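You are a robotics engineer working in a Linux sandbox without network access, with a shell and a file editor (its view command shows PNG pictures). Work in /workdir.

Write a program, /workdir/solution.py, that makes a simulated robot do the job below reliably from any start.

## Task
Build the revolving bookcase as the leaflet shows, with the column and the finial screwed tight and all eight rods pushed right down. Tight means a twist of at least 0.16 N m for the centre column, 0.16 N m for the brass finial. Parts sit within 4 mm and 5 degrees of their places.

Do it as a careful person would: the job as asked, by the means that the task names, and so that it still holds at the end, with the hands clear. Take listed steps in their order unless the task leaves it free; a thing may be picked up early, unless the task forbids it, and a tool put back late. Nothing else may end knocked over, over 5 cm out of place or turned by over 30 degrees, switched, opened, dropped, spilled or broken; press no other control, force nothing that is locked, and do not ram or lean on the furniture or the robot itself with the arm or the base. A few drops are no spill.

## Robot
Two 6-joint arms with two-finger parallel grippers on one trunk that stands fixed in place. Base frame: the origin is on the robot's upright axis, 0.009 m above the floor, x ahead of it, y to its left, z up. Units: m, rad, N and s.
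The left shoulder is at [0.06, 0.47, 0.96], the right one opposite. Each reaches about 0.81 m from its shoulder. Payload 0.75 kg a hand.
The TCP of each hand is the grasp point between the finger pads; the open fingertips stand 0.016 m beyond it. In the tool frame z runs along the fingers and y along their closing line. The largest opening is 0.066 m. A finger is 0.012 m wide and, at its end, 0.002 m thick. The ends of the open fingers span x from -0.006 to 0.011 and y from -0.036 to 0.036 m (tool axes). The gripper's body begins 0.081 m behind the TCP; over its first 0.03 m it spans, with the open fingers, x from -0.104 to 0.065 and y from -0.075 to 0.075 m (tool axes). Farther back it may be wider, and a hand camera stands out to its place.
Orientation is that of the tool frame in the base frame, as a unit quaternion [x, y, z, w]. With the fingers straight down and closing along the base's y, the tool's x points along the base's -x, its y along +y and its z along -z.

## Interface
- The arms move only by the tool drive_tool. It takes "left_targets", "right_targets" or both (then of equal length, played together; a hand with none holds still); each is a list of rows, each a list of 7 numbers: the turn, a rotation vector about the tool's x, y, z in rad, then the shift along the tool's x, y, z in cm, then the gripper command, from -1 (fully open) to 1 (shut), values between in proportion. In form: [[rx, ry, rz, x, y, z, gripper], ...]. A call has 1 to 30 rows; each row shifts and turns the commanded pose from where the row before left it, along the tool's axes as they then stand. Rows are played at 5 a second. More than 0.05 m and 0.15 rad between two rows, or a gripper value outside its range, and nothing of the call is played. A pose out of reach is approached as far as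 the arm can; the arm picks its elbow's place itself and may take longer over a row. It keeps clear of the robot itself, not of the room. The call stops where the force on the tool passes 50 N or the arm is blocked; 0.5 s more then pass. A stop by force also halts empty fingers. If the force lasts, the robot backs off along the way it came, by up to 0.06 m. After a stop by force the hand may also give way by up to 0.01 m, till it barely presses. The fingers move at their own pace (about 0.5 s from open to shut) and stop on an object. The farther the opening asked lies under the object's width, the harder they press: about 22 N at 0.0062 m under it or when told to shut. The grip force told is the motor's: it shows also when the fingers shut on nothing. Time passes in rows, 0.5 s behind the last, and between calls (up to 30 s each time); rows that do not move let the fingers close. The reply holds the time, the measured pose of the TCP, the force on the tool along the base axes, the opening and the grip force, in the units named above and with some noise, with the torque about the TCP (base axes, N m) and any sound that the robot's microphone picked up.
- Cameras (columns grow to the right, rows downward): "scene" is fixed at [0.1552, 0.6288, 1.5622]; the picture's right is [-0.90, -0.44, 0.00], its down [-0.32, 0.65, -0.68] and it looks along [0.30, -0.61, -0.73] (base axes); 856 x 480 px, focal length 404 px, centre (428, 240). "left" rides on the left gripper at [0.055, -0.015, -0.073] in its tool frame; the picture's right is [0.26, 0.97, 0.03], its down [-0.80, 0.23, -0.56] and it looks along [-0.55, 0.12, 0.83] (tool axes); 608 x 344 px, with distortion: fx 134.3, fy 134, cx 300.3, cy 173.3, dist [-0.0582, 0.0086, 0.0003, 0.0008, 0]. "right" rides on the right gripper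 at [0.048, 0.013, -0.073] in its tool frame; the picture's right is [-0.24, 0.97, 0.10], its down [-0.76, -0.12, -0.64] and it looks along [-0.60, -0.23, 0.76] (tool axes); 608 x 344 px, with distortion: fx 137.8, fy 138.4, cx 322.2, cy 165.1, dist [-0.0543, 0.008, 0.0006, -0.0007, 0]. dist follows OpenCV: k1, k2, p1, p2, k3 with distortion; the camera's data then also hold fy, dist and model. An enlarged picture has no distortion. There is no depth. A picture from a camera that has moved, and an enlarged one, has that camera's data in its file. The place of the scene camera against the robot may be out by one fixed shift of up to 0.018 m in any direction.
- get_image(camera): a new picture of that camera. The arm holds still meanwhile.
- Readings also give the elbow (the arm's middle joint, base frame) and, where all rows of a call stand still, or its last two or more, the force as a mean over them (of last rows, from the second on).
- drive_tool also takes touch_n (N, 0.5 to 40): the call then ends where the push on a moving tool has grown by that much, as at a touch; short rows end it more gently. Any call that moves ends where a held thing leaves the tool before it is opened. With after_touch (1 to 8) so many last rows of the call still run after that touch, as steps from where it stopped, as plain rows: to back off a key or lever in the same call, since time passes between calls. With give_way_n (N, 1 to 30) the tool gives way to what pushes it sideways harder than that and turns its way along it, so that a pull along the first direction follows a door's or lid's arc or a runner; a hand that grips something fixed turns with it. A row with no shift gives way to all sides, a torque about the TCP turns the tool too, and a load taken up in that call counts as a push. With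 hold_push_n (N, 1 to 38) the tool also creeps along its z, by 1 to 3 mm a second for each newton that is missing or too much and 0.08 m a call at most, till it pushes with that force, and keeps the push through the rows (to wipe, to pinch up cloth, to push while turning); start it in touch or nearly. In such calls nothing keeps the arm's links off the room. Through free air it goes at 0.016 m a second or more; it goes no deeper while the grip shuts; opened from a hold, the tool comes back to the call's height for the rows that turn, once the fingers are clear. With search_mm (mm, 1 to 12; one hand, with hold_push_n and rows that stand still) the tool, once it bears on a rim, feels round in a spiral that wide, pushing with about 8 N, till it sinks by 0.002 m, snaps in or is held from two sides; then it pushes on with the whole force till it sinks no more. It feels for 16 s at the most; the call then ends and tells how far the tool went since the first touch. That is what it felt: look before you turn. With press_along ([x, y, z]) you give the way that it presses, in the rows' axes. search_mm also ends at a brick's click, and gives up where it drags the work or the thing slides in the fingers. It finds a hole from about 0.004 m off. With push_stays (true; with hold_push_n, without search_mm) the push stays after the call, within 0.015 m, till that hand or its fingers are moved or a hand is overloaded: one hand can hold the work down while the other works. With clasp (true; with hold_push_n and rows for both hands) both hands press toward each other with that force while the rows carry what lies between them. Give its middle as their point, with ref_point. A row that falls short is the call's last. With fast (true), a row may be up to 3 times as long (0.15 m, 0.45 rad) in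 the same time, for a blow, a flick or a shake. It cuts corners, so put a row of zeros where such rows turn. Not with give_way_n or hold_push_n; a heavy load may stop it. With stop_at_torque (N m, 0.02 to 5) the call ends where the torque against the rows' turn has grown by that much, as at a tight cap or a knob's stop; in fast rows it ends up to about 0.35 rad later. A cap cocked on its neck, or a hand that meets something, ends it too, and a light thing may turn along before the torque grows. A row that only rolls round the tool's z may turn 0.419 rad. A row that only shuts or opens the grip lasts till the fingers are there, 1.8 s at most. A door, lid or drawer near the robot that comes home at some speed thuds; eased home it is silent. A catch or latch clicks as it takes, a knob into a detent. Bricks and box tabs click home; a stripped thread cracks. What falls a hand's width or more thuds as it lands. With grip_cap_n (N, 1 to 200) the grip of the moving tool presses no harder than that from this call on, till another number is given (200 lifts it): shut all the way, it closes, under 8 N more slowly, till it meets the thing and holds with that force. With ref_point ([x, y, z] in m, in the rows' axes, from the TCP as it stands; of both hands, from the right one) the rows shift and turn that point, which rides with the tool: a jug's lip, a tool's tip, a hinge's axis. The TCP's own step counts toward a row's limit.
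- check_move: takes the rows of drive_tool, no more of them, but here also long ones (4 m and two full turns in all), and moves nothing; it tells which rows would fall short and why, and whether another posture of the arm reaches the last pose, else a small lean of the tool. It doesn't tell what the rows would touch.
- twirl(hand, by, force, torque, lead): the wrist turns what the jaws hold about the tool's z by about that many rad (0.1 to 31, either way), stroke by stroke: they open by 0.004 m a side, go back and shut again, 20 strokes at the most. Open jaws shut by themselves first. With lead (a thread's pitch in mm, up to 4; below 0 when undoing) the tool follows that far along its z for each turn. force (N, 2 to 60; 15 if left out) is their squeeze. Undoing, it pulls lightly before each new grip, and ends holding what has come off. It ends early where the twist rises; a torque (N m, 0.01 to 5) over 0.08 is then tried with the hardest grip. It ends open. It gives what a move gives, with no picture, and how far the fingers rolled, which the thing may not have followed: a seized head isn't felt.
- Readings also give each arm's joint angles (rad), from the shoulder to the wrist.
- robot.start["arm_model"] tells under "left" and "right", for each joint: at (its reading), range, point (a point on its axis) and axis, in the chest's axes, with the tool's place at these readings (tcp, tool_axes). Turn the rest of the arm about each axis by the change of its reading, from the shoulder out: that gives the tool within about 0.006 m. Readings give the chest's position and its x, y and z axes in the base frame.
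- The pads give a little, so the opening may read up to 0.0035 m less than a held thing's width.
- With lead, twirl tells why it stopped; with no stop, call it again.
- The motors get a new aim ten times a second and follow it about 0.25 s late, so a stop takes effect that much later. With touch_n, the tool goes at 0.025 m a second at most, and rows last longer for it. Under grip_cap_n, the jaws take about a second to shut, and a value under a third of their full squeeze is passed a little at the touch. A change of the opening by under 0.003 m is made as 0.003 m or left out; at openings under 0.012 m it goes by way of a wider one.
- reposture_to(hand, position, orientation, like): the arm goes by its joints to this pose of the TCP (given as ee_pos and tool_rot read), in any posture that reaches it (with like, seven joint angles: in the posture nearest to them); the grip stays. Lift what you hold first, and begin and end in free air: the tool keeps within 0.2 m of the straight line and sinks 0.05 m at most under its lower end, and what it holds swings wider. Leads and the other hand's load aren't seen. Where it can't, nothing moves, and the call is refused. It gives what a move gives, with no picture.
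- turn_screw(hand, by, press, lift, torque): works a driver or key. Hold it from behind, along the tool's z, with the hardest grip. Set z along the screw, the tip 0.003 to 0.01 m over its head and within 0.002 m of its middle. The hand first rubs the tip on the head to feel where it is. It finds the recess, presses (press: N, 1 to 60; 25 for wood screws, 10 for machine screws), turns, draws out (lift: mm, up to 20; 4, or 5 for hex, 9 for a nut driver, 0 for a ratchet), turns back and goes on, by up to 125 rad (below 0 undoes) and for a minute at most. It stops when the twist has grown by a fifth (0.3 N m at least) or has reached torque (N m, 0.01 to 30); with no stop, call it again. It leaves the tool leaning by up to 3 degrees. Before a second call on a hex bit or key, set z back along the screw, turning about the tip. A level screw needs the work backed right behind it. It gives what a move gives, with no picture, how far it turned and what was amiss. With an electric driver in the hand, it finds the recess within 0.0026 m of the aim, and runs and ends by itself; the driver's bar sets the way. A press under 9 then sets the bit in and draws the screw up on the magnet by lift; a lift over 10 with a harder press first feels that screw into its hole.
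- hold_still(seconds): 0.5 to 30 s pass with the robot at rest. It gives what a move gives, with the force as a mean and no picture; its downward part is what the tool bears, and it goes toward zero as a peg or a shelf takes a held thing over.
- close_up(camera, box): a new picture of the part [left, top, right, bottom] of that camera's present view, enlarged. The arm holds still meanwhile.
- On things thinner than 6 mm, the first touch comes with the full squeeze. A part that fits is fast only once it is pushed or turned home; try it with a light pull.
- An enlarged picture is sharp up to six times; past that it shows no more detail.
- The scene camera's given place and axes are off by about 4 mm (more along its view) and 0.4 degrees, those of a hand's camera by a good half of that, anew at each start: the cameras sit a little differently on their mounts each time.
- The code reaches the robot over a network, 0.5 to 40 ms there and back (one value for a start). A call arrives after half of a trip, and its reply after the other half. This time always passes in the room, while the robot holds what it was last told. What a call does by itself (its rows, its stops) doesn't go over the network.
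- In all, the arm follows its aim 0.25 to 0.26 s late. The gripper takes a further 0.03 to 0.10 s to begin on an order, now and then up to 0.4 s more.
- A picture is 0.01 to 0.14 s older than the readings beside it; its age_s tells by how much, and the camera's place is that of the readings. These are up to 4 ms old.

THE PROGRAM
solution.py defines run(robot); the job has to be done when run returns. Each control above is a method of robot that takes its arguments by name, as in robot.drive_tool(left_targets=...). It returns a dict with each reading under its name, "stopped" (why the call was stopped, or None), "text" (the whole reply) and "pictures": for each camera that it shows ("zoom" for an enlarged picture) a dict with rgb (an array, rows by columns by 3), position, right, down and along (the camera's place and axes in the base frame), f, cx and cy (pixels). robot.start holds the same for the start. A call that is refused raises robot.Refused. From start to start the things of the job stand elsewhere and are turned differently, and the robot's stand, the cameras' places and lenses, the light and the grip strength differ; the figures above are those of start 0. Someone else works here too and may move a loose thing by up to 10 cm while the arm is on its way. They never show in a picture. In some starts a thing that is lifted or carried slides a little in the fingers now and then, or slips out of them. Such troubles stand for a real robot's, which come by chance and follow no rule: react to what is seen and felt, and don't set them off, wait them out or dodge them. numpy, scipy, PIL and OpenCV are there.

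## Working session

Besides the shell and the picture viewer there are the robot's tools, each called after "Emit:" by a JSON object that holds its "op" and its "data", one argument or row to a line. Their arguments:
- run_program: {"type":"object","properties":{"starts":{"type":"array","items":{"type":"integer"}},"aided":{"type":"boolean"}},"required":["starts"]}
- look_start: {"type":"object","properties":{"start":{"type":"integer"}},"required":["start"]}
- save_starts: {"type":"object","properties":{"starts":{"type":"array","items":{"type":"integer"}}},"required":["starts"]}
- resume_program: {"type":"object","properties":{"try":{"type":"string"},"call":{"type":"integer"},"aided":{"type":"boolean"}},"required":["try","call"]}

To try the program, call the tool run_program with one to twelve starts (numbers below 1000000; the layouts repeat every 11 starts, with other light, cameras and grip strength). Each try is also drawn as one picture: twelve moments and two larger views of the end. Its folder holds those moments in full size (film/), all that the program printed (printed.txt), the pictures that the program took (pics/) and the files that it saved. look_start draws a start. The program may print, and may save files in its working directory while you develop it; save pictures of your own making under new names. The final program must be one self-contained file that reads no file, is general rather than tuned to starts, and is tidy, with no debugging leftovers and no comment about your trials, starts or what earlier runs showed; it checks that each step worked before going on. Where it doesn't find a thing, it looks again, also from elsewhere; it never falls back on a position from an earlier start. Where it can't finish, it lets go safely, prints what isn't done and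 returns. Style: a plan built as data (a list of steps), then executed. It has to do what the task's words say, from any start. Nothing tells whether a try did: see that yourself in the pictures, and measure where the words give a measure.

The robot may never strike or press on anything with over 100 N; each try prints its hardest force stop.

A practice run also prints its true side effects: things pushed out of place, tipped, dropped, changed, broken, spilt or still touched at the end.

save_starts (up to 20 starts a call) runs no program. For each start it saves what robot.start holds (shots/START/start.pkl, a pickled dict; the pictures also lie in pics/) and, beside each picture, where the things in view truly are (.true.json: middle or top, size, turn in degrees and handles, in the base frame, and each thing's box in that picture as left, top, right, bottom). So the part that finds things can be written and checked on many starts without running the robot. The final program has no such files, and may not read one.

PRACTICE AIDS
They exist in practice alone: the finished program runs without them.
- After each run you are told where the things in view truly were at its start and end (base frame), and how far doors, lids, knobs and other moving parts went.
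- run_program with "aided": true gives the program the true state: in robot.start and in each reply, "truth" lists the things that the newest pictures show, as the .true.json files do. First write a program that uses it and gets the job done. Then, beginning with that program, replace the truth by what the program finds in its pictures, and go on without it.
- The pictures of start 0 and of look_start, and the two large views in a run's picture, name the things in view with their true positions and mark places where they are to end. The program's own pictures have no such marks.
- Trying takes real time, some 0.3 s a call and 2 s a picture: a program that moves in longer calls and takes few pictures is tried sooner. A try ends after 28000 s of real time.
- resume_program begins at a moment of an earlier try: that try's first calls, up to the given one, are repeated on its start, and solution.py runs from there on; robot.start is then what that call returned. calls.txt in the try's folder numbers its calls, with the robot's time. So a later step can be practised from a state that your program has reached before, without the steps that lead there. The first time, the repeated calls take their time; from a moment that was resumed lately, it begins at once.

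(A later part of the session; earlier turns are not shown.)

```bash
cd /workdir && ls && wc -l src/*.py && cat src/a_geom.py src/b_shapes.py
```

```text
dev.py
exp
mont.py
pics
runs
shots
show_truth.py
solution.py
src
start0
t1.py
t2.py
t3.py
t4.py
t5.py
t6.py
t7.py
tools.py
v
   99 src/a_geom.py
  235 src/b_shapes.py
  164 src/b_tree.py
  264 src/c_vision.py
   78 src/d_kin.py
  163 src/e_arm.py
  132 src/f_scene.py
  161 src/g_plan.py
 1296 total
"""Builds the revolving bookcase with two soft arms, guided by fitting part models to pictures."""
import copy
from collections import namedtuple

import cv2
import numpy as np
from scipy.spatial import ConvexHull
from scipy.spatial.transform import Rotation

MM = 0.001
DEG = np.pi / 180
EX, EY, EZ = np.eye(3)


# ---------------------------------------------------------------- geometry

def norm(v):
    return float(np.linalg.norm(v))


def unit(v):
    v = np.asarray(v, float)
    return v / np.maximum(np.linalg.norm(v, axis=-1, keepdims=True), 1e-12)


def turn(vector):
    return cv2.Rodrigues(np.asarray(vector, float))[0]


def turn_of(matrix):
    return Rotation.from_matrix(matrix).as_rotvec()


def pose(place=(0, 0, 0), axes=np.eye(3)):
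    out = np.zeros(np.broadcast_shapes(np.shape(place)[:-1], np.shape(axes)[:-2]) + (4, 4))
    out[..., :3, :3], out[..., :3, 3], out[..., 3, 3] = axes, place, 1
    return out


def upright(place, yaw=0.0):
    return pose(place, turn(EZ * yaw))


def inverse(frame):
    return pose(-frame[:3, :3].T @ frame[:3, 3], frame[:3, :3].T)


def apply(frame, points):
    return np.asarray(points, float) @ frame[:3, :3].T + frame[:3, 3]


def shifted(frame, shift):
    return pose(frame[..., :3, 3] + shift, frame[..., :3, :3])


def nudged(frame, step):
    """The frame shifted by step[:3] and turned about its own origin by step[3:], in world axes."""
    return pose(frame[:3, 3] + step[:3], turn(step[3:]) @ frame[:3, :3])


def gap(goal, frame):
    """The step that nudges the frame onto the goal."""
    return np.r_[goal[:3, 3] - frame[:3, 3], turn_of(goal[:3, :3] @ frame[:3, :3].T)]


def bearing(v):
    return float(np.arctan2(v[1], v[0]))


def heading(angle):
    return np.array([np.cos(angle), np.sin(angle), 0.0])


def wrap(angle, period=2 * np.pi):
    return (angle + period / 2) % period - period / 2


def level(v):
    return np.array([v[0], v[1], 0.0])


def tilt(frame):
    return float(np.arccos(np.clip(frame[2, 2], -1, 1)))


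def swing(a, b):
    """The smallest rotation that takes the direction a to b."""
    axis = np.cross(a, b)
    return turn(unit(axis) * np.arctan2(norm(axis), np.dot(a, b)))


def twist_of(matrix):
    """The part of a rotation that turns about the vertical."""
    return float(np.arctan2(matrix[1, 0] - matrix[0, 1], matrix[0, 0] + matrix[1, 1]))


def squared_up(columns):
    u, _, v = np.linalg.svd(np.array(columns, float).T)
    return u @ v


# ---------------------------------------------------------------- shapes (in mm, at nominal size)

RED, OAK, BRASS, IRON, STEEL, PINE, HOLLOW, HAND = range(8)
OUTLINE, CREASE, RIM = range(3)


def edge_rows(points, tangents, outward, kind, material):
    """Edge samples as rows: point, tangent, outward direction, kind of edge, material."""
    rows = np.empty((len(points), 11))
    rows[:, :3], rows[:, 3:6], rows[:, 6:9], rows[:, 9], rows[:, 10] = points, tangents, outward, kind, material
    return rows


def line_rows(a, b, outward, kind, material, spacing):
    count = int(np.clip(round(norm(b - a) / spacing), 0, 160))
    share = (np.arange(count) + 0.5) / max(count, 1)
    return edge_rows(a + share[:, None] * (b - a), unit(b - a), outward, kind, material)


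def outside(excess):
    """Signed distance from a box, given by how much a point exceeds it along each axis."""
    return np.linalg.norm(np.maximum(excess, 0), axis=-1) + np.minimum(excess.max(-1), 0)


class Block:
    """A box with bevelled edges."""

    def __init__(self, low, high, material, bevel=1.0):
        self.low, self.high = np.array(low, float), np.array(high, float)
        self.material, self.bevel = material, bevel

    def corners(self):
        return np.array([np.where([i & 1, i & 2, i & 4], self.high, self.low) for i in range(8)])

    def skin(self):
        ticks = [np.linspace(a, b, 2 + int((b - a) / 24)) for a, b in zip(self.low, self.high)]
        return np.stack(np.meshgrid(*ticks), -1).reshape(-1, 3)

    def distance(self, points):
        return outside(np.maximum(self.low - points, points - self.high))

    def edges(self, eye, spacing):
        middle, half = (self.low + self.high) / 2, (self.high - self.low) / 2 - self.bevel
        rows = []
        for k in range(3):
            along, first, second = np.roll(np.eye(3), -k, axis=0)
            for a, b in ((first, second), (first, -second), (-first, second), (-first, -second)):
                core = middle + (a + b) * half
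                faces = int((eye - core) @ a > self.bevel) + int((eye - core) @ b > self.bevel)
                if faces:
                    outward = unit(np.cross(along, eye - core))
                    outward *= np.sign(outward @ (a + b)) or 1
                    centre = core + self.bevel * (outward if faces == 1 else unit(a + b))
                    rows.append(line_rows(centre - along * half, centre + along * half, outward,
                                          OUTLINE if faces == 1 else CREASE, self.material, spacing))
        return rows

    def hit(self, eye, rays):
        rays = np.where(np.abs(rays) < 1e-12, 1e-12, rays)
        a, b = (self.low - eye) / rays, (self.high - eye) / rays
        near, far = np.minimum(a, b).max(1), np.maximum(a, b).min(1)
        return np.where((near < far) & (near > 0), near, np.inf), np.full(len(rays), self.material)


class Turned:
    """A solid of revolution about z; the profile lists radius, height and the material from there on."""

    def __init__(self, *profile):
        self.r, self.z, self.material = np.array(profile, float).T
        self.normal = unit(np.c_[np.diff(self.z), -np.diff(self.r)])

    def corners(self):
        ring = np.array([heading(a) for a in np.arange(8) * np.pi / 4])
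        return np.concatenate([r * ring + z * EZ for r, z in zip(self.r, self.z)])

    def skin(self):
        heights = np.linspace(self.z.min(), self.z.max(), 2 + int(np.ptp(self.z) / 15))[1:-1]
        return np.concatenate([self.corners(), heights[:, None] * EZ])

    def distance(self, points):
        flat = np.c_[np.hypot(points[:, 0], points[:, 1]), points[:, 2]][:, None]
        start, run = np.c_[self.r, self.z][:-1], np.c_[np.diff(self.r), np.diff(self.z)]
        share = np.clip(((flat - start) * run).sum(-1) / (run * run).sum(-1), 0, 1)
        nearest = np.linalg.norm(flat - start - share[..., None] * run, axis=-1).min(1)
        solid = self.material != HOLLOW
        return np.where(flat[:, 0, 0] < np.interp(points[:, 2], self.z[solid], self.r[solid], 0, 0), -nearest, nearest)

    def edges(self, eye, spacing):
        away, facing = max(norm(eye[:2]), 1e-6), bearing(eye)
        rows = []
        for i, (out, up) in enumerate(self.normal):
            if out > 0.05 and self.material[i] != HOLLOW:
                limit = (self.r[i] - up / out * (eye[2] - self.z[i])) / away
                for side in (1, -1) if abs(limit) < 1 else ():
                    radial = heading(facing + side * np.arccos(limit))
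                    a, b = (self.r[j] * radial + self.z[j] * EZ for j in (i, i + 1))
                    rows.append(line_rows(a, b, out * radial + up * EZ, OUTLINE, self.material[i], spacing))
            if i and self.r[i] > 0 and self.normal[i - 1, 0] * up - self.normal[i - 1, 1] * out > 0:
                rows.append(self.ridge(i, eye, spacing))
        return rows

    def ridge(self, i, eye, spacing):
        count = int(np.clip(2 * np.pi * self.r[i] / spacing, 8, 240))
        angle = np.arange(count) * 2 * np.pi / count
        radial = np.c_[np.cos(angle), np.sin(angle), np.zeros(count)]
        points = self.r[i] * radial + self.z[i] * EZ
        before, after = (out * radial + up * EZ for out, up in self.normal[i - 1:i + 1])
        first, second = (((eye - points) * n).sum(1) > 0 for n in (before, after))
        tangents = np.cross(EZ, radial)
        if self.material[i] == HOLLOW:
            return edge_rows(points, tangents, -radial, RIM, self.material[i - 1])[first]
        if self.material[i - 1] == HOLLOW:
            return edge_rows(points, tangents, -radial, RIM, self.material[i])[second]
        rows = edge_rows(points, tangents, before + after, np.where(first & second, CREASE, OUTLINE),
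                         np.where(first, self.material[i - 1], self.material[i]))
        return rows[first | second if self.normal[i - 1] @ self.normal[i] < 0.5 else first ^ second]

    def hit(self, eye, rays):
        out, up = self.normal.T
        r0, r1, z0, z1 = self.r[:-1], self.r[1:], self.z[:-1], self.z[1:]
        rise = np.where(np.abs(rays[:, 2:]) < 1e-12, 1e-12, rays[:, 2:])
        aa, ab, bb = (rays[:, :2] ** 2).sum(1)[:, None], (rays[:, :2] @ eye[:2])[:, None], eye[:2] @ eye[:2]
        flat = np.abs(out) < 0.02
        slope = -up / np.where(flat, 1, out)
        base = r0 + slope * (eye[2] - z0)
        a, b, c = aa - (slope * rise) ** 2, ab - base * slope * rise, bb - base ** 2
        with np.errstate(invalid="ignore", divide="ignore"):
            reach = np.where(flat, (z0 - eye[2]) / rise, (-b - np.sign(out) * np.sqrt(b * b - a * c)) / a)
            height, radius = eye[2] + reach * rise, np.sqrt(aa * reach ** 2 + 2 * ab * reach + bb)
            inside = np.where(flat, (radius - r0) * (radius - r1), (height - z0) * (height - z1)) <= 0
            reach = np.where(inside & (reach > 0), reach, np.inf)
        return reach.min(1), self.material[reach.argmin(1)]


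class Recesses:
    """The dark mouths of a board's rod holes and grooves, repeated at each quarter turn."""

    def __init__(self, hole_height, hole_radius, groove_height=None):
        self.hole_height, self.hole_radius, self.groove_height = hole_height, hole_radius, groove_height

    def edges(self, eye, spacing):
        if eye[2] < self.hole_height + 0.3 * norm(eye[:2]):
            return []
        count = int(np.clip(12 * self.hole_radius / spacing, 6, 20))
        radial = np.array([heading(a) for a in np.arange(count) * 2 * np.pi / count])
        mouth = self.hole_height * EZ + self.hole_radius * radial
        rows = [edge_rows(hole + mouth, np.cross(EZ, radial), -radial, RIM, RED) for hole in ROD_HOLES]
        for groove in GROOVES if self.groove_height else ():
            for side in (1, -1):
                for a, b, inward in (([-59, 4.4, 0], [59, 4.4, 0], -EY), ([60.5, -3, 0], [60.5, 3, 0], -EX)):
                    a, b = apply(groove, side * np.array([a, b])) + self.groove_height * EZ
                    rows.append(line_rows(a, b, groove[:3, :3] @ inward * side, RIM, RED, 1.5 * spacing))
        return rows


class Moved:
    """A shape away from the origin."""

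    def __init__(self, shape, frame):
        self.shape, self.place = shape, frame[:3, 3]

    def corners(self):
        return self.shape.corners() + self.place

    def distance(self, points):
        return self.shape.distance(points - self.place)

    def edges(self, eye, spacing):
        return [rows + np.r_[self.place, np.zeros(8)] for rows in self.shape.edges(eye - self.place, spacing)]

    def hit(self, eye, rays):
        return self.shape.hit(eye - self.place, rays)


class Hull:
    """A convex piece of the robot, which only hides things."""

    def __init__(self, points):
        self.points, self.planes = np.array(points, float), ConvexHull(points).equations

    def corners(self):
        return self.points

    def hit(self, eye, rays):
        slope = rays @ self.planes[:, :3].T
        reach = -(self.planes @ np.r_[eye, 1]) / np.where(np.abs(slope) < 1e-12, 1e-12, slope)
        near, far = np.where(slope < 0, reach, 0).max(1), np.where(slope < 0, np.inf, reach).min(1)
        return np.where(near < far, near, np.inf), np.full(len(rays), HAND)


def finger(*sections):
    """A stretch of a finger from cross-sections: z, least x, greatest x, inner y, outer y."""
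    return Hull([(x, y, z) for z, *span in sections for x in span[:2] for y in span[2:]])


QUARTERS = [upright((0, 0, 0), k * np.pi / 2) for k in range(4)]
ROD_HOLES = np.array([apply(quarter, hole) for quarter in QUARTERS for hole in ([98.3, 57.1, 0], [98.3, 98.3, 0])])
GROOVES = [quarter @ pose([44.6, 25.7, 0]) for quarter in QUARTERS]
RACK_SLOTS = [pose([x, y, 6]) for x in (-69.6, 69.6) for y in (-24.2, 24.2)]
STAND_HOLES = [pose([x, y, 6]) for x in (-75, -25, 25, 75) for y in (-23, 23)]

SHAPES = {
    "foot": [Turned((0, 0, IRON), (80.5, 0, IRON), (80.5, 9.1, IRON), (54.7, 14.3, IRON), (22, 19, IRON), (22, 24, IRON),
                    (6, 24, STEEL), (6, 74, STEEL), (3.8, 75.5, STEEL), (3.8, 86, STEEL), (2.8, 87, STEEL), (0, 87, STEEL))],
    "ring": [Turned((6.4, 0, BRASS), (20, 0, BRASS), (21, 1, BRASS), (21, 9, BRASS), (20, 10, BRASS),
                    (6.4, 10, HOLLOW), (6.4, 0, HOLLOW))],
    "shelf": [Block([-110, -110, 0], [110, 110, 16.5], RED, 0.6),
              Turned((19, 16.5, RED), (19, 38.7, RED), (18, 39.7, RED), (6.3, 39.7, HOLLOW), (6.3, 16.5, HOLLOW))],
    "column": [Turned((3.9, 12, HOLLOW), (3.9, 0, RED), (17.8, 0, RED), (17.8, 15.1, RED), (13.7, 21.5, RED),
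                      (15.6, 59.3, RED), (13.6, 98.3, RED), (17.7, 104.6, RED), (17.7, 129.3, RED), (5.8, 129.3, STEEL),
                      (5.8, 155, STEEL), (3.6, 156.5, STEEL), (3.6, 167, STEEL), (2.6, 168, STEEL), (0, 168, STEEL))],
    "partition": [Block([-60.5, -4, 0], [60.5, 4, 160.5], OAK)],
    "top": [Block([-110, -110, 0], [110, 110, 10], RED, 0.6),
            Turned((18.7, 10, RED), (18.7, 26.3, RED), (17.7, 27.3, RED), (6.2, 27.3, HOLLOW), (6.2, 10, HOLLOW))],
    "rod": [Turned((0, 0, BRASS), (2.9, 0, BRASS), (2.9, 172, BRASS), (6.9, 172, BRASS), (6.9, 183, BRASS),
                   (5.5, 186, BRASS), (0, 188.2, BRASS))],
    "finial": [Turned((0, 0, BRASS), (14.8, 0, BRASS), (14.8, 11.4, BRASS), (11, 11.6, BRASS), (6, 15.9, BRASS),
                      (8.4, 22.4, BRASS), (1.5, 33, BRASS), (0, 33, BRASS))],
    "rack": [Block([-140.2, -41.8, 0], [140.2, 41.8, 30.6], PINE)],
    "stand": [Block([-100.5, -42.7, 0], [100.5, 42.7, 37.7], PINE)],
    "plinth": [Block([-400, -600, 785], [175, 600, 835], HAND)],
    "link": [Block([-36, -36, -30], [36, 36, 335], HAND)],
    "palm": [Block([-22, -76, -104], [22, 76, -71], HAND), Block([-116, -25, -140], [-30, 25, -95], HAND),
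             Block([-36, -36, -200], [36, 36, -100], HAND)],
}
for side, name in ((1, "finger"), (-1, "thumb")):
    sections = np.array([(17, -3.5, 9.5, -0.7, 2), (-30, -20.5, 19.5, 4, 23), (-42, -25, 28, 5, 26),
                         (-56, -28, 29, 6.5, 26), (-75, -20, 20, 6.5, 26)]) * [1, 1, 1, side, side]
    SHAPES[name] = [finger(*sections[:2]), finger(*sections[1:])]
SHAPES["full rack"] = SHAPES["rack"] + [Moved(SHAPES["partition"][0], slot) for slot in RACK_SLOTS]
SHAPES["full stand"] = SHAPES["stand"] + [Moved(SHAPES["rod"][0], hole) for hole in STAND_HOLES]
MARKS = {"shelf": [Recesses(16.5, 4.4, 16.3)], "top": [Recesses(9.5, 3.3)]}
CORNERS = {kind: np.concatenate([shape.corners() for shape in shapes]) for kind, shapes in SHAPES.items()}
```

```bash
cd /workdir && cat src/b_tree.py src/c_vision.py
```

```text
# ---------------------------------------------------------------- poses and the doubt about them

def twists(frame, point):
    """How a point shifts and turns, in world axes, per shift and turn of the frame along its own axes."""
    axes = frame[:3, :3]
    return np.block([[axes, np.cross(axes.T, point - frame[:3, 3]).T], [np.zeros((3, 3)), axes]])


def spread(shift, angle):
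    """Standard deviations of a pose, from mm and degrees."""
    return np.r_[np.broadcast_to(shift, 3) * MM, np.broadcast_to(angle, 3) * DEG]


class Node:
    """A frame that rides on a parent."""

    def __init__(self, offset, parent=None):
        self.offset, self.parent, self.slot = offset, parent, None

    @property
    def frame(self):
        return self.offset if self.parent is None else self.parent.frame @ self.offset

    @property
    def place(self):
        return self.frame[:3, 3].copy()

    @property
    def axis(self):
        return self.frame[:3, 2].copy()

    @property
    def yaw(self):
        return bearing(self.frame[:3, 0])

    def motions(self, point):
        return twists(self.frame, point)

    def correct(self, step):
        self.offset = self.offset @ pose(step[:3], turn(step[3:]))


class Body(Node):
    """A shape at a pose."""

    def __init__(self, kind, frame, size=1.0, parent=None):
        super().__init__(frame, parent)
        self.kind, self.size, self.shapes = kind, size, SHAPES[kind]

    def at(self, points):
        return apply(self.frame, np.asarray(points, float) * self.size * MM)

    def local(self, points):
        return apply(inverse(self.frame), points) / (self.size * MM)

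    def corners(self):
        return self.at(CORNERS[self.kind])

    def ball(self):
        """Middle and radius of a sphere around the body."""
        low, high = CORNERS[self.kind].min(0), CORNERS[self.kind].max(0)
        return self.at((low + high) / 2), norm(high - low) / 2 * self.size * MM

    def distance(self, points):
        local = self.local(points)
        return np.min([shape.distance(local) for shape in self.shapes], axis=0) * self.size * MM

    def seat(self, frame):
        """The world pose of a frame that is given in the body's own mm."""
        return self.frame @ pose(frame[:3, 3] * self.size * MM, frame[:3, :3])


class Belief:
    """One Kalman filter over the kit's size, the arms' and cameras' calibration and the poses of all parts."""

    def __init__(self):
        self.size, self.nodes = 1.0, []
        self.covariance = np.array([[0.04 ** 2]])

    def add(self, node, deviations):
        count = len(self.covariance)
        node.slot = slice(count, count + len(deviations))
        self.covariance = np.pad(self.covariance, (0, len(deviations)))
        self.nodes.append(node)
        self.reset(node, deviations)
        return node

    def reset(self, node, deviations):
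        self.covariance[node.slot, :] = self.covariance[:, node.slot] = 0
        self.covariance[node.slot, node.slot] = np.diag(np.square(deviations))

    def jacobian(self, node, point):
        out = np.zeros((6, len(self.covariance)))
        while node is not None:
            if node.slot is not None:
                out[:, node.slot] = node.motions(point)
            node = node.parent
        return out

    def loosen(self, node, deviations, about=None):
        """Adds doubt along and about the axes of the given frame."""
        about = node.frame if about is None else about
        root = np.linalg.solve(node.motions(node.place), twists(about, node.place)) * deviations
        self.covariance[node.slot, node.slot] += root @ root.T

    def put(self, node, parent, frame, deviations, about=None):
        """Starts afresh on a node's pose."""
        node.parent, node.offset = parent, inverse(parent.frame) @ frame
        if node.slot is None:
            self.add(node, np.zeros(6))
        self.reset(node, np.zeros(6))
        self.loosen(node, deviations, about)

    def attach(self, node, parent):
        """Lets a node ride on another parent, keeping all that is known of its pose."""
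        frame, point = node.frame, node.place
        change = np.eye(len(self.covariance))
        change[node.slot] = np.linalg.solve(node.motions(point), self.jacobian(node, point) - self.jacobian(parent, point))
        self.covariance = change @ self.covariance @ change.T
        node.parent, node.offset = parent, inverse(parent.frame) @ frame

    def relation(self, node, other, point):
        """Jacobian and covariance of a node's shift at a point, its turn and its growth, against another node."""
        rows = np.vstack([self.jacobian(node, point) - self.jacobian(other, point), np.eye(1, len(self.covariance))])
        return rows, rows @ self.covariance @ rows.T

    def doubt(self, node, other, point):
        return np.sqrt(np.abs(np.diag(self.relation(node, other, point)[1])[:6]))

    def sighting(self, body, camera):
        """As relation, with the error that any one picture of the body has."""
        rows, covariance = self.relation(body, camera, body.place)
        corners = body.corners()
        middle, length = corners.mean(0), np.ptp(corners, axis=0).max()
        error = 0.15 * MM + 0.2 * MM * norm(middle - camera.place)
        root = np.eye(7)
        root[:6, :6] = twists(pose(middle), body.place)
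        root[:3, 6] = body.place - middle
        root = root * np.r_[[error] * 3, [2 * error / length] * 3, 2.5 * error / length]
        return rows, covariance + root @ root.T

    def absorb(self, fit):
        """Takes a fit into account."""
        body, camera = fit.body, fit.view.camera
        seen, done = inverse(fit.view.frame) @ fit.found.frame, 0
        for _ in range(3):
            rows, covariance = self.sighting(body, camera)
            error = np.r_[gap(camera.frame @ seen, body.frame), fit.found.size / body.size - 1]
            gain = self.covariance @ rows.T @ np.linalg.inv(np.eye(7) + fit.information @ covariance)
            step = gain @ (fit.gradient + fit.information @ (error + (rows * done).sum(1)))
            self.correct(step - done)
            done = step
        self.covariance -= gain @ fit.information @ rows @ self.covariance
        self.covariance = (self.covariance + self.covariance.T) / 2
        fit.view.frame = camera.frame

    def correct(self, step):
        self.size *= 1 + step[0]
        for node in self.nodes:
            node.correct(step[node.slot])
            if isinstance(node, Body):
                node.size = self.size


# ---------------------------------------------------------------- pictures and edges

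def ramp(value, zero, one):
    return np.clip((value - zero) / (one - zero), 0, 1)


def tones(rgb):
    """Log brightness, redness (red over green) and yellowness (green over blue)."""
    logs = np.log(rgb + np.float32(8))
    return np.log(rgb.mean(-1) + np.float32(8)), logs[..., 0] - logs[..., 1], logs[..., 1] - logs[..., 2]


def likeness(material, bright, red, yellow):
    """How well tones suit a material, from 0 to 1."""
    if material == RED:
        return ramp(red, 0.1, 0.24) * ramp(red - 0.8 * yellow, -0.06, 0.08)
    if material == OAK:
        return ramp(red + yellow, 0.25, 0.5) * ramp(red - yellow, 0.2, 0.04)
    if material == BRASS:
        return ramp(yellow, 0.22, 0.5) * ramp(yellow - red, 0.08, 0.3)
    if material == PINE:
        return ramp(red + yellow, 0.15, 0.32) * ramp(red - yellow, 0.12, 0.0)
    if material == IRON:
        return ramp(red, 0.12, 0.04) * ramp(yellow, 0.35, 0.2)
    return ramp(np.abs(red) + np.abs(yellow), 0.6, 0.3)


def colour_cast(rgb):
    """The gains that make the picture's greyish parts grey."""
    pixels = cv2.resize(rgb, None, fx=0.25, fy=0.25, interpolation=cv2.INTER_AREA).reshape(-1, 3).astype(np.float32)
    bright, red, yellow = tones(pixels)
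    usable = (bright > np.log(40)) & (bright < np.log(190))
    centre = np.zeros(2)
    for width in (0.25, 0.15, 0.1, 0.07):
        near = usable & (np.hypot(red - centre[0], yellow - centre[1]) < width)
        if near.sum() > 50:
            centre = np.array([np.median(red[near]), np.median(yellow[near])])
    return np.exp([-centre[0], 0, centre[1]]).astype(np.float32)


class View:
    """An undistorted picture and the estimated pose of its camera."""

    def __init__(self, picture, camera):
        self.rgb = cv2.GaussianBlur(picture["rgb"].astype(np.float32), (0, 0), 0.7) * camera.gains
        self.f, self.centre = float(picture["f"]), np.array([picture["cx"], picture["cy"]], float) - 0.5
        self.size = np.array(self.rgb.shape[1::-1])
        self.frame, self.camera = camera.frame, camera
        self.blurred = {1: self.rgb}

    def project(self, points):
        local = apply(inverse(self.frame), points)
        return self.f * local[..., :2] / np.maximum(local[..., 2:], 1e-3) + self.centre

    def rays(self, pixels):
        flat = (np.asarray(pixels, float) - self.centre) / self.f
        return unit(np.concatenate([flat, np.ones_like(flat[..., :1])], -1) @ self.frame[:3, :3].T)

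    def on_level(self, pixels, height):
        rays = self.rays(pixels)
        return self.frame[:3, 3] + rays * (height - self.frame[2, 3]) / np.minimum(rays[..., 2:], -1e-3)

    def shows(self, pixels, margin=2):
        return ((pixels > margin) & (pixels < self.size - 1 - margin)).all(-1)

    def sample(self, pixels, coarse=1):
        if coarse not in self.blurred:
            self.blurred[coarse] = cv2.GaussianBlur(self.rgb, (0, 0), 0.55 * coarse)
        grid = pixels.reshape(len(pixels), -1, 2).astype(np.float32)
        out = cv2.remap(self.blurred[coarse], grid, None, cv2.INTER_LINEAR, borderMode=cv2.BORDER_REPLICATE)
        return out.reshape(*pixels.shape[:-1], 3)


def cast_rays(eye, rays, bodies):
    """The distance and the material at which each ray first meets one of the bodies."""
    reach, material = np.full(len(rays), np.inf), np.full(len(rays), -1)
    for body in bodies:
        middle, radius = body.ball()
        if not (np.linalg.norm(np.cross(rays, middle - eye), axis=1) < radius).any():
            continue
        local_eye, local_rays = body.local(eye), rays @ body.frame[:3, :3] / (body.size * MM)
        for shape in body.shapes:
            distance, found = shape.hit(local_eye, local_rays)
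            material = np.where(distance < reach, found, material)
            reach = np.minimum(reach, distance)
    return reach, material


class Edges:
    """The edges of a body that a view should show, and how well the picture bears them out nearby."""

    def __init__(self, view, body, others, spacing=6.0):
        eye = view.frame[:3, 3]
        corners = body.corners()
        distance = max(norm(corners.mean(0) - eye), 0.05)
        step = min(spacing * distance / view.f, np.ptp(corners, axis=0).max() / 12) / MM
        shapes = body.shapes + MARKS.get(body.kind, [])
        rows = np.concatenate([np.zeros((0, 11))] + [row for shape in shapes for row in shape.edges(body.local(eye), step)])
        rows = rows[view.shows(view.project(body.at(rows[:, :3])), 4)]
        points = body.at(rows[:, :3])
        pixels = view.project(points)
        along = unit(view.project(body.at(rows[:, :3] + 0.1 * rows[:, 3:6])) - pixels)
        across = along[:, ::-1] * [1, -1]
        outward = view.project(body.at(rows[:, :3] + 0.1 * rows[:, 6:9])) - pixels
        across *= np.where((across * outward).sum(1) < 0, -1, 1)[:, None]
        depth = np.linalg.norm(points - eye, axis=1)
        beside = view.rays(pixels + 2 * across)
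        own, behind = cast_rays(eye, beside, [body])
        foreign, backdrop = cast_rays(eye, beside, others)
        front = np.minimum(cast_rays(eye, unit(points - eye), [body])[0] + 4 * MM,
                           cast_rays(eye, view.rays(pixels - 2 * across), others)[0])
        backdrop = np.where(own < foreign, behind, backdrop)
        kind = np.where((rows[:, 9] == OUTLINE) & (backdrop == rows[:, 10]), CREASE, rows[:, 9])
        seen = (front > depth - 2 * MM) & (foreign > depth - 3 * MM - 6 * depth / view.f)
        self.view = view
        self.points, self.pixels, self.across = points[seen], pixels[seen], across[seen]
        self.kind, self.material = kind[seen], rows[seen, 10]

    def __len__(self):
        return len(self.points)

    def thinned(self, count):
        """A few of the edge samples, spread over the outline."""
        rows = np.flatnonzero(self.kind == self.kind.min())
        rows = rows[np.linspace(0, len(rows) - 1, count).astype(int)]
        few = copy.copy(self)
        few.points, few.across, few.kind, few.material = self.points[rows], self.across[rows], self.kind[rows], self.material[rows]
        return few

    def jacobian(self, origin):
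        """Pixels that each edge moves outward per shift, turn about the origin and growth of the body."""
        local = apply(inverse(self.view.frame), self.points)
        slope = np.c_[self.across, -(self.across * local[:, :2]).sum(1) / local[:, 2]] * self.view.f / local[:, 2:]
        slope, lever = slope @ self.view.frame[:3, :3].T, self.points - origin
        return np.c_[slope, np.cross(lever, slope), (lever * slope).sum(1)]

    def contrast(self, inner, outer):
        """Scores from 0 to 1 how well pairs of tones, in one row for each edge sample, suit the two sides of its edge."""
        score = np.zeros(inner.shape[1:], np.float32)
        for material in np.unique(self.material):
            rows = self.material == material
            within, beyond, kind = inner[:, rows], outer[:, rows], self.kind[rows, None]
            shade, redder, yellower = within - beyond
            tint = np.hypot(redder, 0.7 * yellower)
            if material == IRON:
                outline = 0.6 * np.maximum(-shade, 0.4 * shade) + 1.5 * tint
            elif material == STEEL:
                outline = np.hypot(0.5 * shade, tint)
            else:
                outline = np.hypot(0.2 * shade, tint) * (1 - 0.7 * likeness(material, *beyond))
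            strength = np.where(kind == OUTLINE, outline, 0.4 * np.where(kind == RIM, np.maximum(shade, 0), np.abs(shade)))
            score[rows] = likeness(material, *within) * strength ** 2 / (strength ** 2 + 0.13 ** 2)
        return score

    def scan(self, reach):
        """Scores every offset, up to reach pixels across each edge, as the edge's true place."""
        coarse = int(np.clip(np.ceil(reach / 28), 1, 6))
        half = int(np.ceil(reach / coarse))
        offsets = np.arange(-half - 3, half + 4) * coarse
        along = self.across[:, ::-1] * [1, -1]
        line = self.pixels[:, None] + offsets[:, None] * self.across[:, None]
        strips = self.view.sample(line[:, None] + (np.array([-1.5, 0, 1.5]) * coarse)[:, None, None] * along[:, None, None], coarse)
        rgb = strips.mean(1)
        tone, middle = np.array(tones(rgb)), np.s_[:, 3:-3]
        score = self.contrast(tone[..., 1:-5], tone[..., 5:-1])
        slope = np.linalg.norm(rgb[:, 2:] - rgb[:, :-2], axis=-1)
        sideways = np.linalg.norm(strips[:, 2] - strips[:, 0], axis=-1)[middle] / 1.5
        score *= ramp(sideways / (slope[:, 2:-2] + 3), 1.0, 0.5) * self.view.shows(line[middle])
        self.offsets, self.score, self.slope, self.coarse = offsets[3:-3], score, slope[:, 1:-1], coarse

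    def match(self, width):
        """The best offset within about width pixels for each edge sample, and its score."""
        before, here, after = self.slope[:, :-2], self.slope[:, 1:-1], self.slope[:, 2:]
        score = self.score * ((here >= before) & (here >= after))
        best = (score * np.exp(-0.5 * (self.offsets / width) ** 2)).argmax(1)
        pick = np.arange(len(best)), best
        bend = np.minimum(before[pick] + after[pick] - 2 * here[pick], -1e-6)
        return self.offsets[best] + self.coarse * np.clip(0.5 * (before[pick] - after[pick]) / bend, -0.5, 0.5), score[pick]


class Fit:
    """Fits a body to a view, within the given covariance of its shift, turn and growth against the camera."""

    def __init__(self, view, body, others, covariance):
        self.view, self.body, self.others = view, body, others
        values, vectors = np.linalg.eigh(covariance)
        self.root = vectors * np.sqrt(np.maximum(values, 1e-14))
        self.guess = np.zeros(7)
        self.information, self.gradient = np.zeros((7, 7)), np.zeros(7)
        self.support, self.count = 0.0, 0
        spread = self.search()
        if spread:
            for width in np.geomspace(max(spread, 2.5), 1.5, 4):
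                self.refine(width)
        self.found = self.placed()
        self.surprise = norm(self.guess)

    def placed(self):
        step = self.root @ self.guess
        return Body(self.body.kind, nudged(self.body.frame, step[:6]), self.body.size * (1 + step[6]))

    def search(self):
        """Narrows down the pose by sampling; returns the pixels of doubt that are left, or 0 if nothing shows."""
        edges = Edges(self.view, self.body, self.others, 9.0)
        if len(edges) < 6:
            return 0
        moves = edges.jacobian(self.body.place) @ self.root
        doubt = np.percentile(np.linalg.norm(moves, axis=1), 90)
        edges.scan(np.clip(3.5 * doubt, 6, 160))
        random = np.random.default_rng(0)
        mean, root = np.zeros(7), 1.3 * np.eye(7)
        for blur in np.geomspace(max(0.5 * doubt, 1.5), max(0.06 * doubt, 1.2), 6) / edges.coarse:
            score = cv2.GaussianBlur(cv2.dilate(edges.score, np.ones((1, int(blur) * 2 + 1))), (int(blur) * 4 + 3, 1), 0.7 * blur)
            trials = mean + random.standard_normal((500, 7)) @ root.T
            index = np.rint((moves @ trials.T - edges.offsets[0]) / edges.coarse).astype(int)
            total = np.take_along_axis(score, index.clip(0, score.shape[1] - 1), 1).mean(0) - 0.004 * (trials ** 2).sum(1)
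            best = trials[np.argsort(-total)[:40]]
            mean, root = best[:20].mean(0), np.linalg.cholesky(1.3 * np.cov(best.T) + 1e-6 * np.eye(7))
        self.guess = best[0]
        return max(0.12 * doubt, 2.0)

    def refine(self, width):
        body = self.placed()
        edges = Edges(self.view, body, self.others)
        self.count = len(edges)
        if not self.count:
            self.support = 0.0
            return
        edges.scan(2.5 * width)
        offsets, score = edges.match(width)
        jacobian = edges.jacobian(body.place)
        moves, step = jacobian @ self.root, np.zeros(7)
        trust = np.where((edges.kind == CREASE) | (edges.material == STEEL), 0.3, 1.0)
        for _ in range(4):
            weight = trust * score / (1 + ((offsets - moves @ step) / (0.6 * width)) ** 2) ** 2
            step = np.linalg.solve(moves.T @ (moves * weight[:, None]) + np.eye(7), moves.T @ (weight * offsets) - self.guess)
        self.guess = self.guess + step
        rest = offsets - moves @ step
        self.information, self.gradient = jacobian.T @ (jacobian * weight[:, None]), jacobian.T @ (weight * rest)
        slack = 1.0 + 0.25 * MM * self.view.f / norm(edges.points.mean(0) - self.view.frame[:3, 3])
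        self.support = np.average((np.abs(rest) < slack) * ramp(score, 0.1, 0.35), weights=trust)


def sweep(view, body, others, reach, step):
    """Slides a body level, up to reach each way, and returns the best score and the pose that gets it."""
    middle, radius = body.ball()
    zoom = view.f / norm(middle - view.frame[:3, 3])
    edges = Edges(view, body, [], 0.5 * radius * zoom)
    if len(edges) < 10:
        return 0.0, body.frame
    ticks = np.arange(-reach, reach, step)
    shifts = np.stack(np.meshgrid(ticks, ticks, [0]), -1).reshape(-1, 3)
    for some, keep in ((edges.thinned(16), 60), (edges, 12)):
        pixels = view.project(some.points[:, None] + shifts)
        across = max(0.7 * step * zoom, 1.5) * some.across[:, None]
        inner, outer = (np.array(tones(view.sample(pixels + side * across))) for side in (-1, 1))
        score = np.average(some.contrast(inner, outer) * view.shows(pixels), 0, np.where(some.kind == OUTLINE, 1, 0.1))
        best = np.argsort(-score)[:keep]
        shifts, score = shifts[best], score[best]
    for other in others:
        score *= other.distance(middle + shifts) > 3 * MM
    return score.max(), shifted(body.frame, shifts[score.argmax()])
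```

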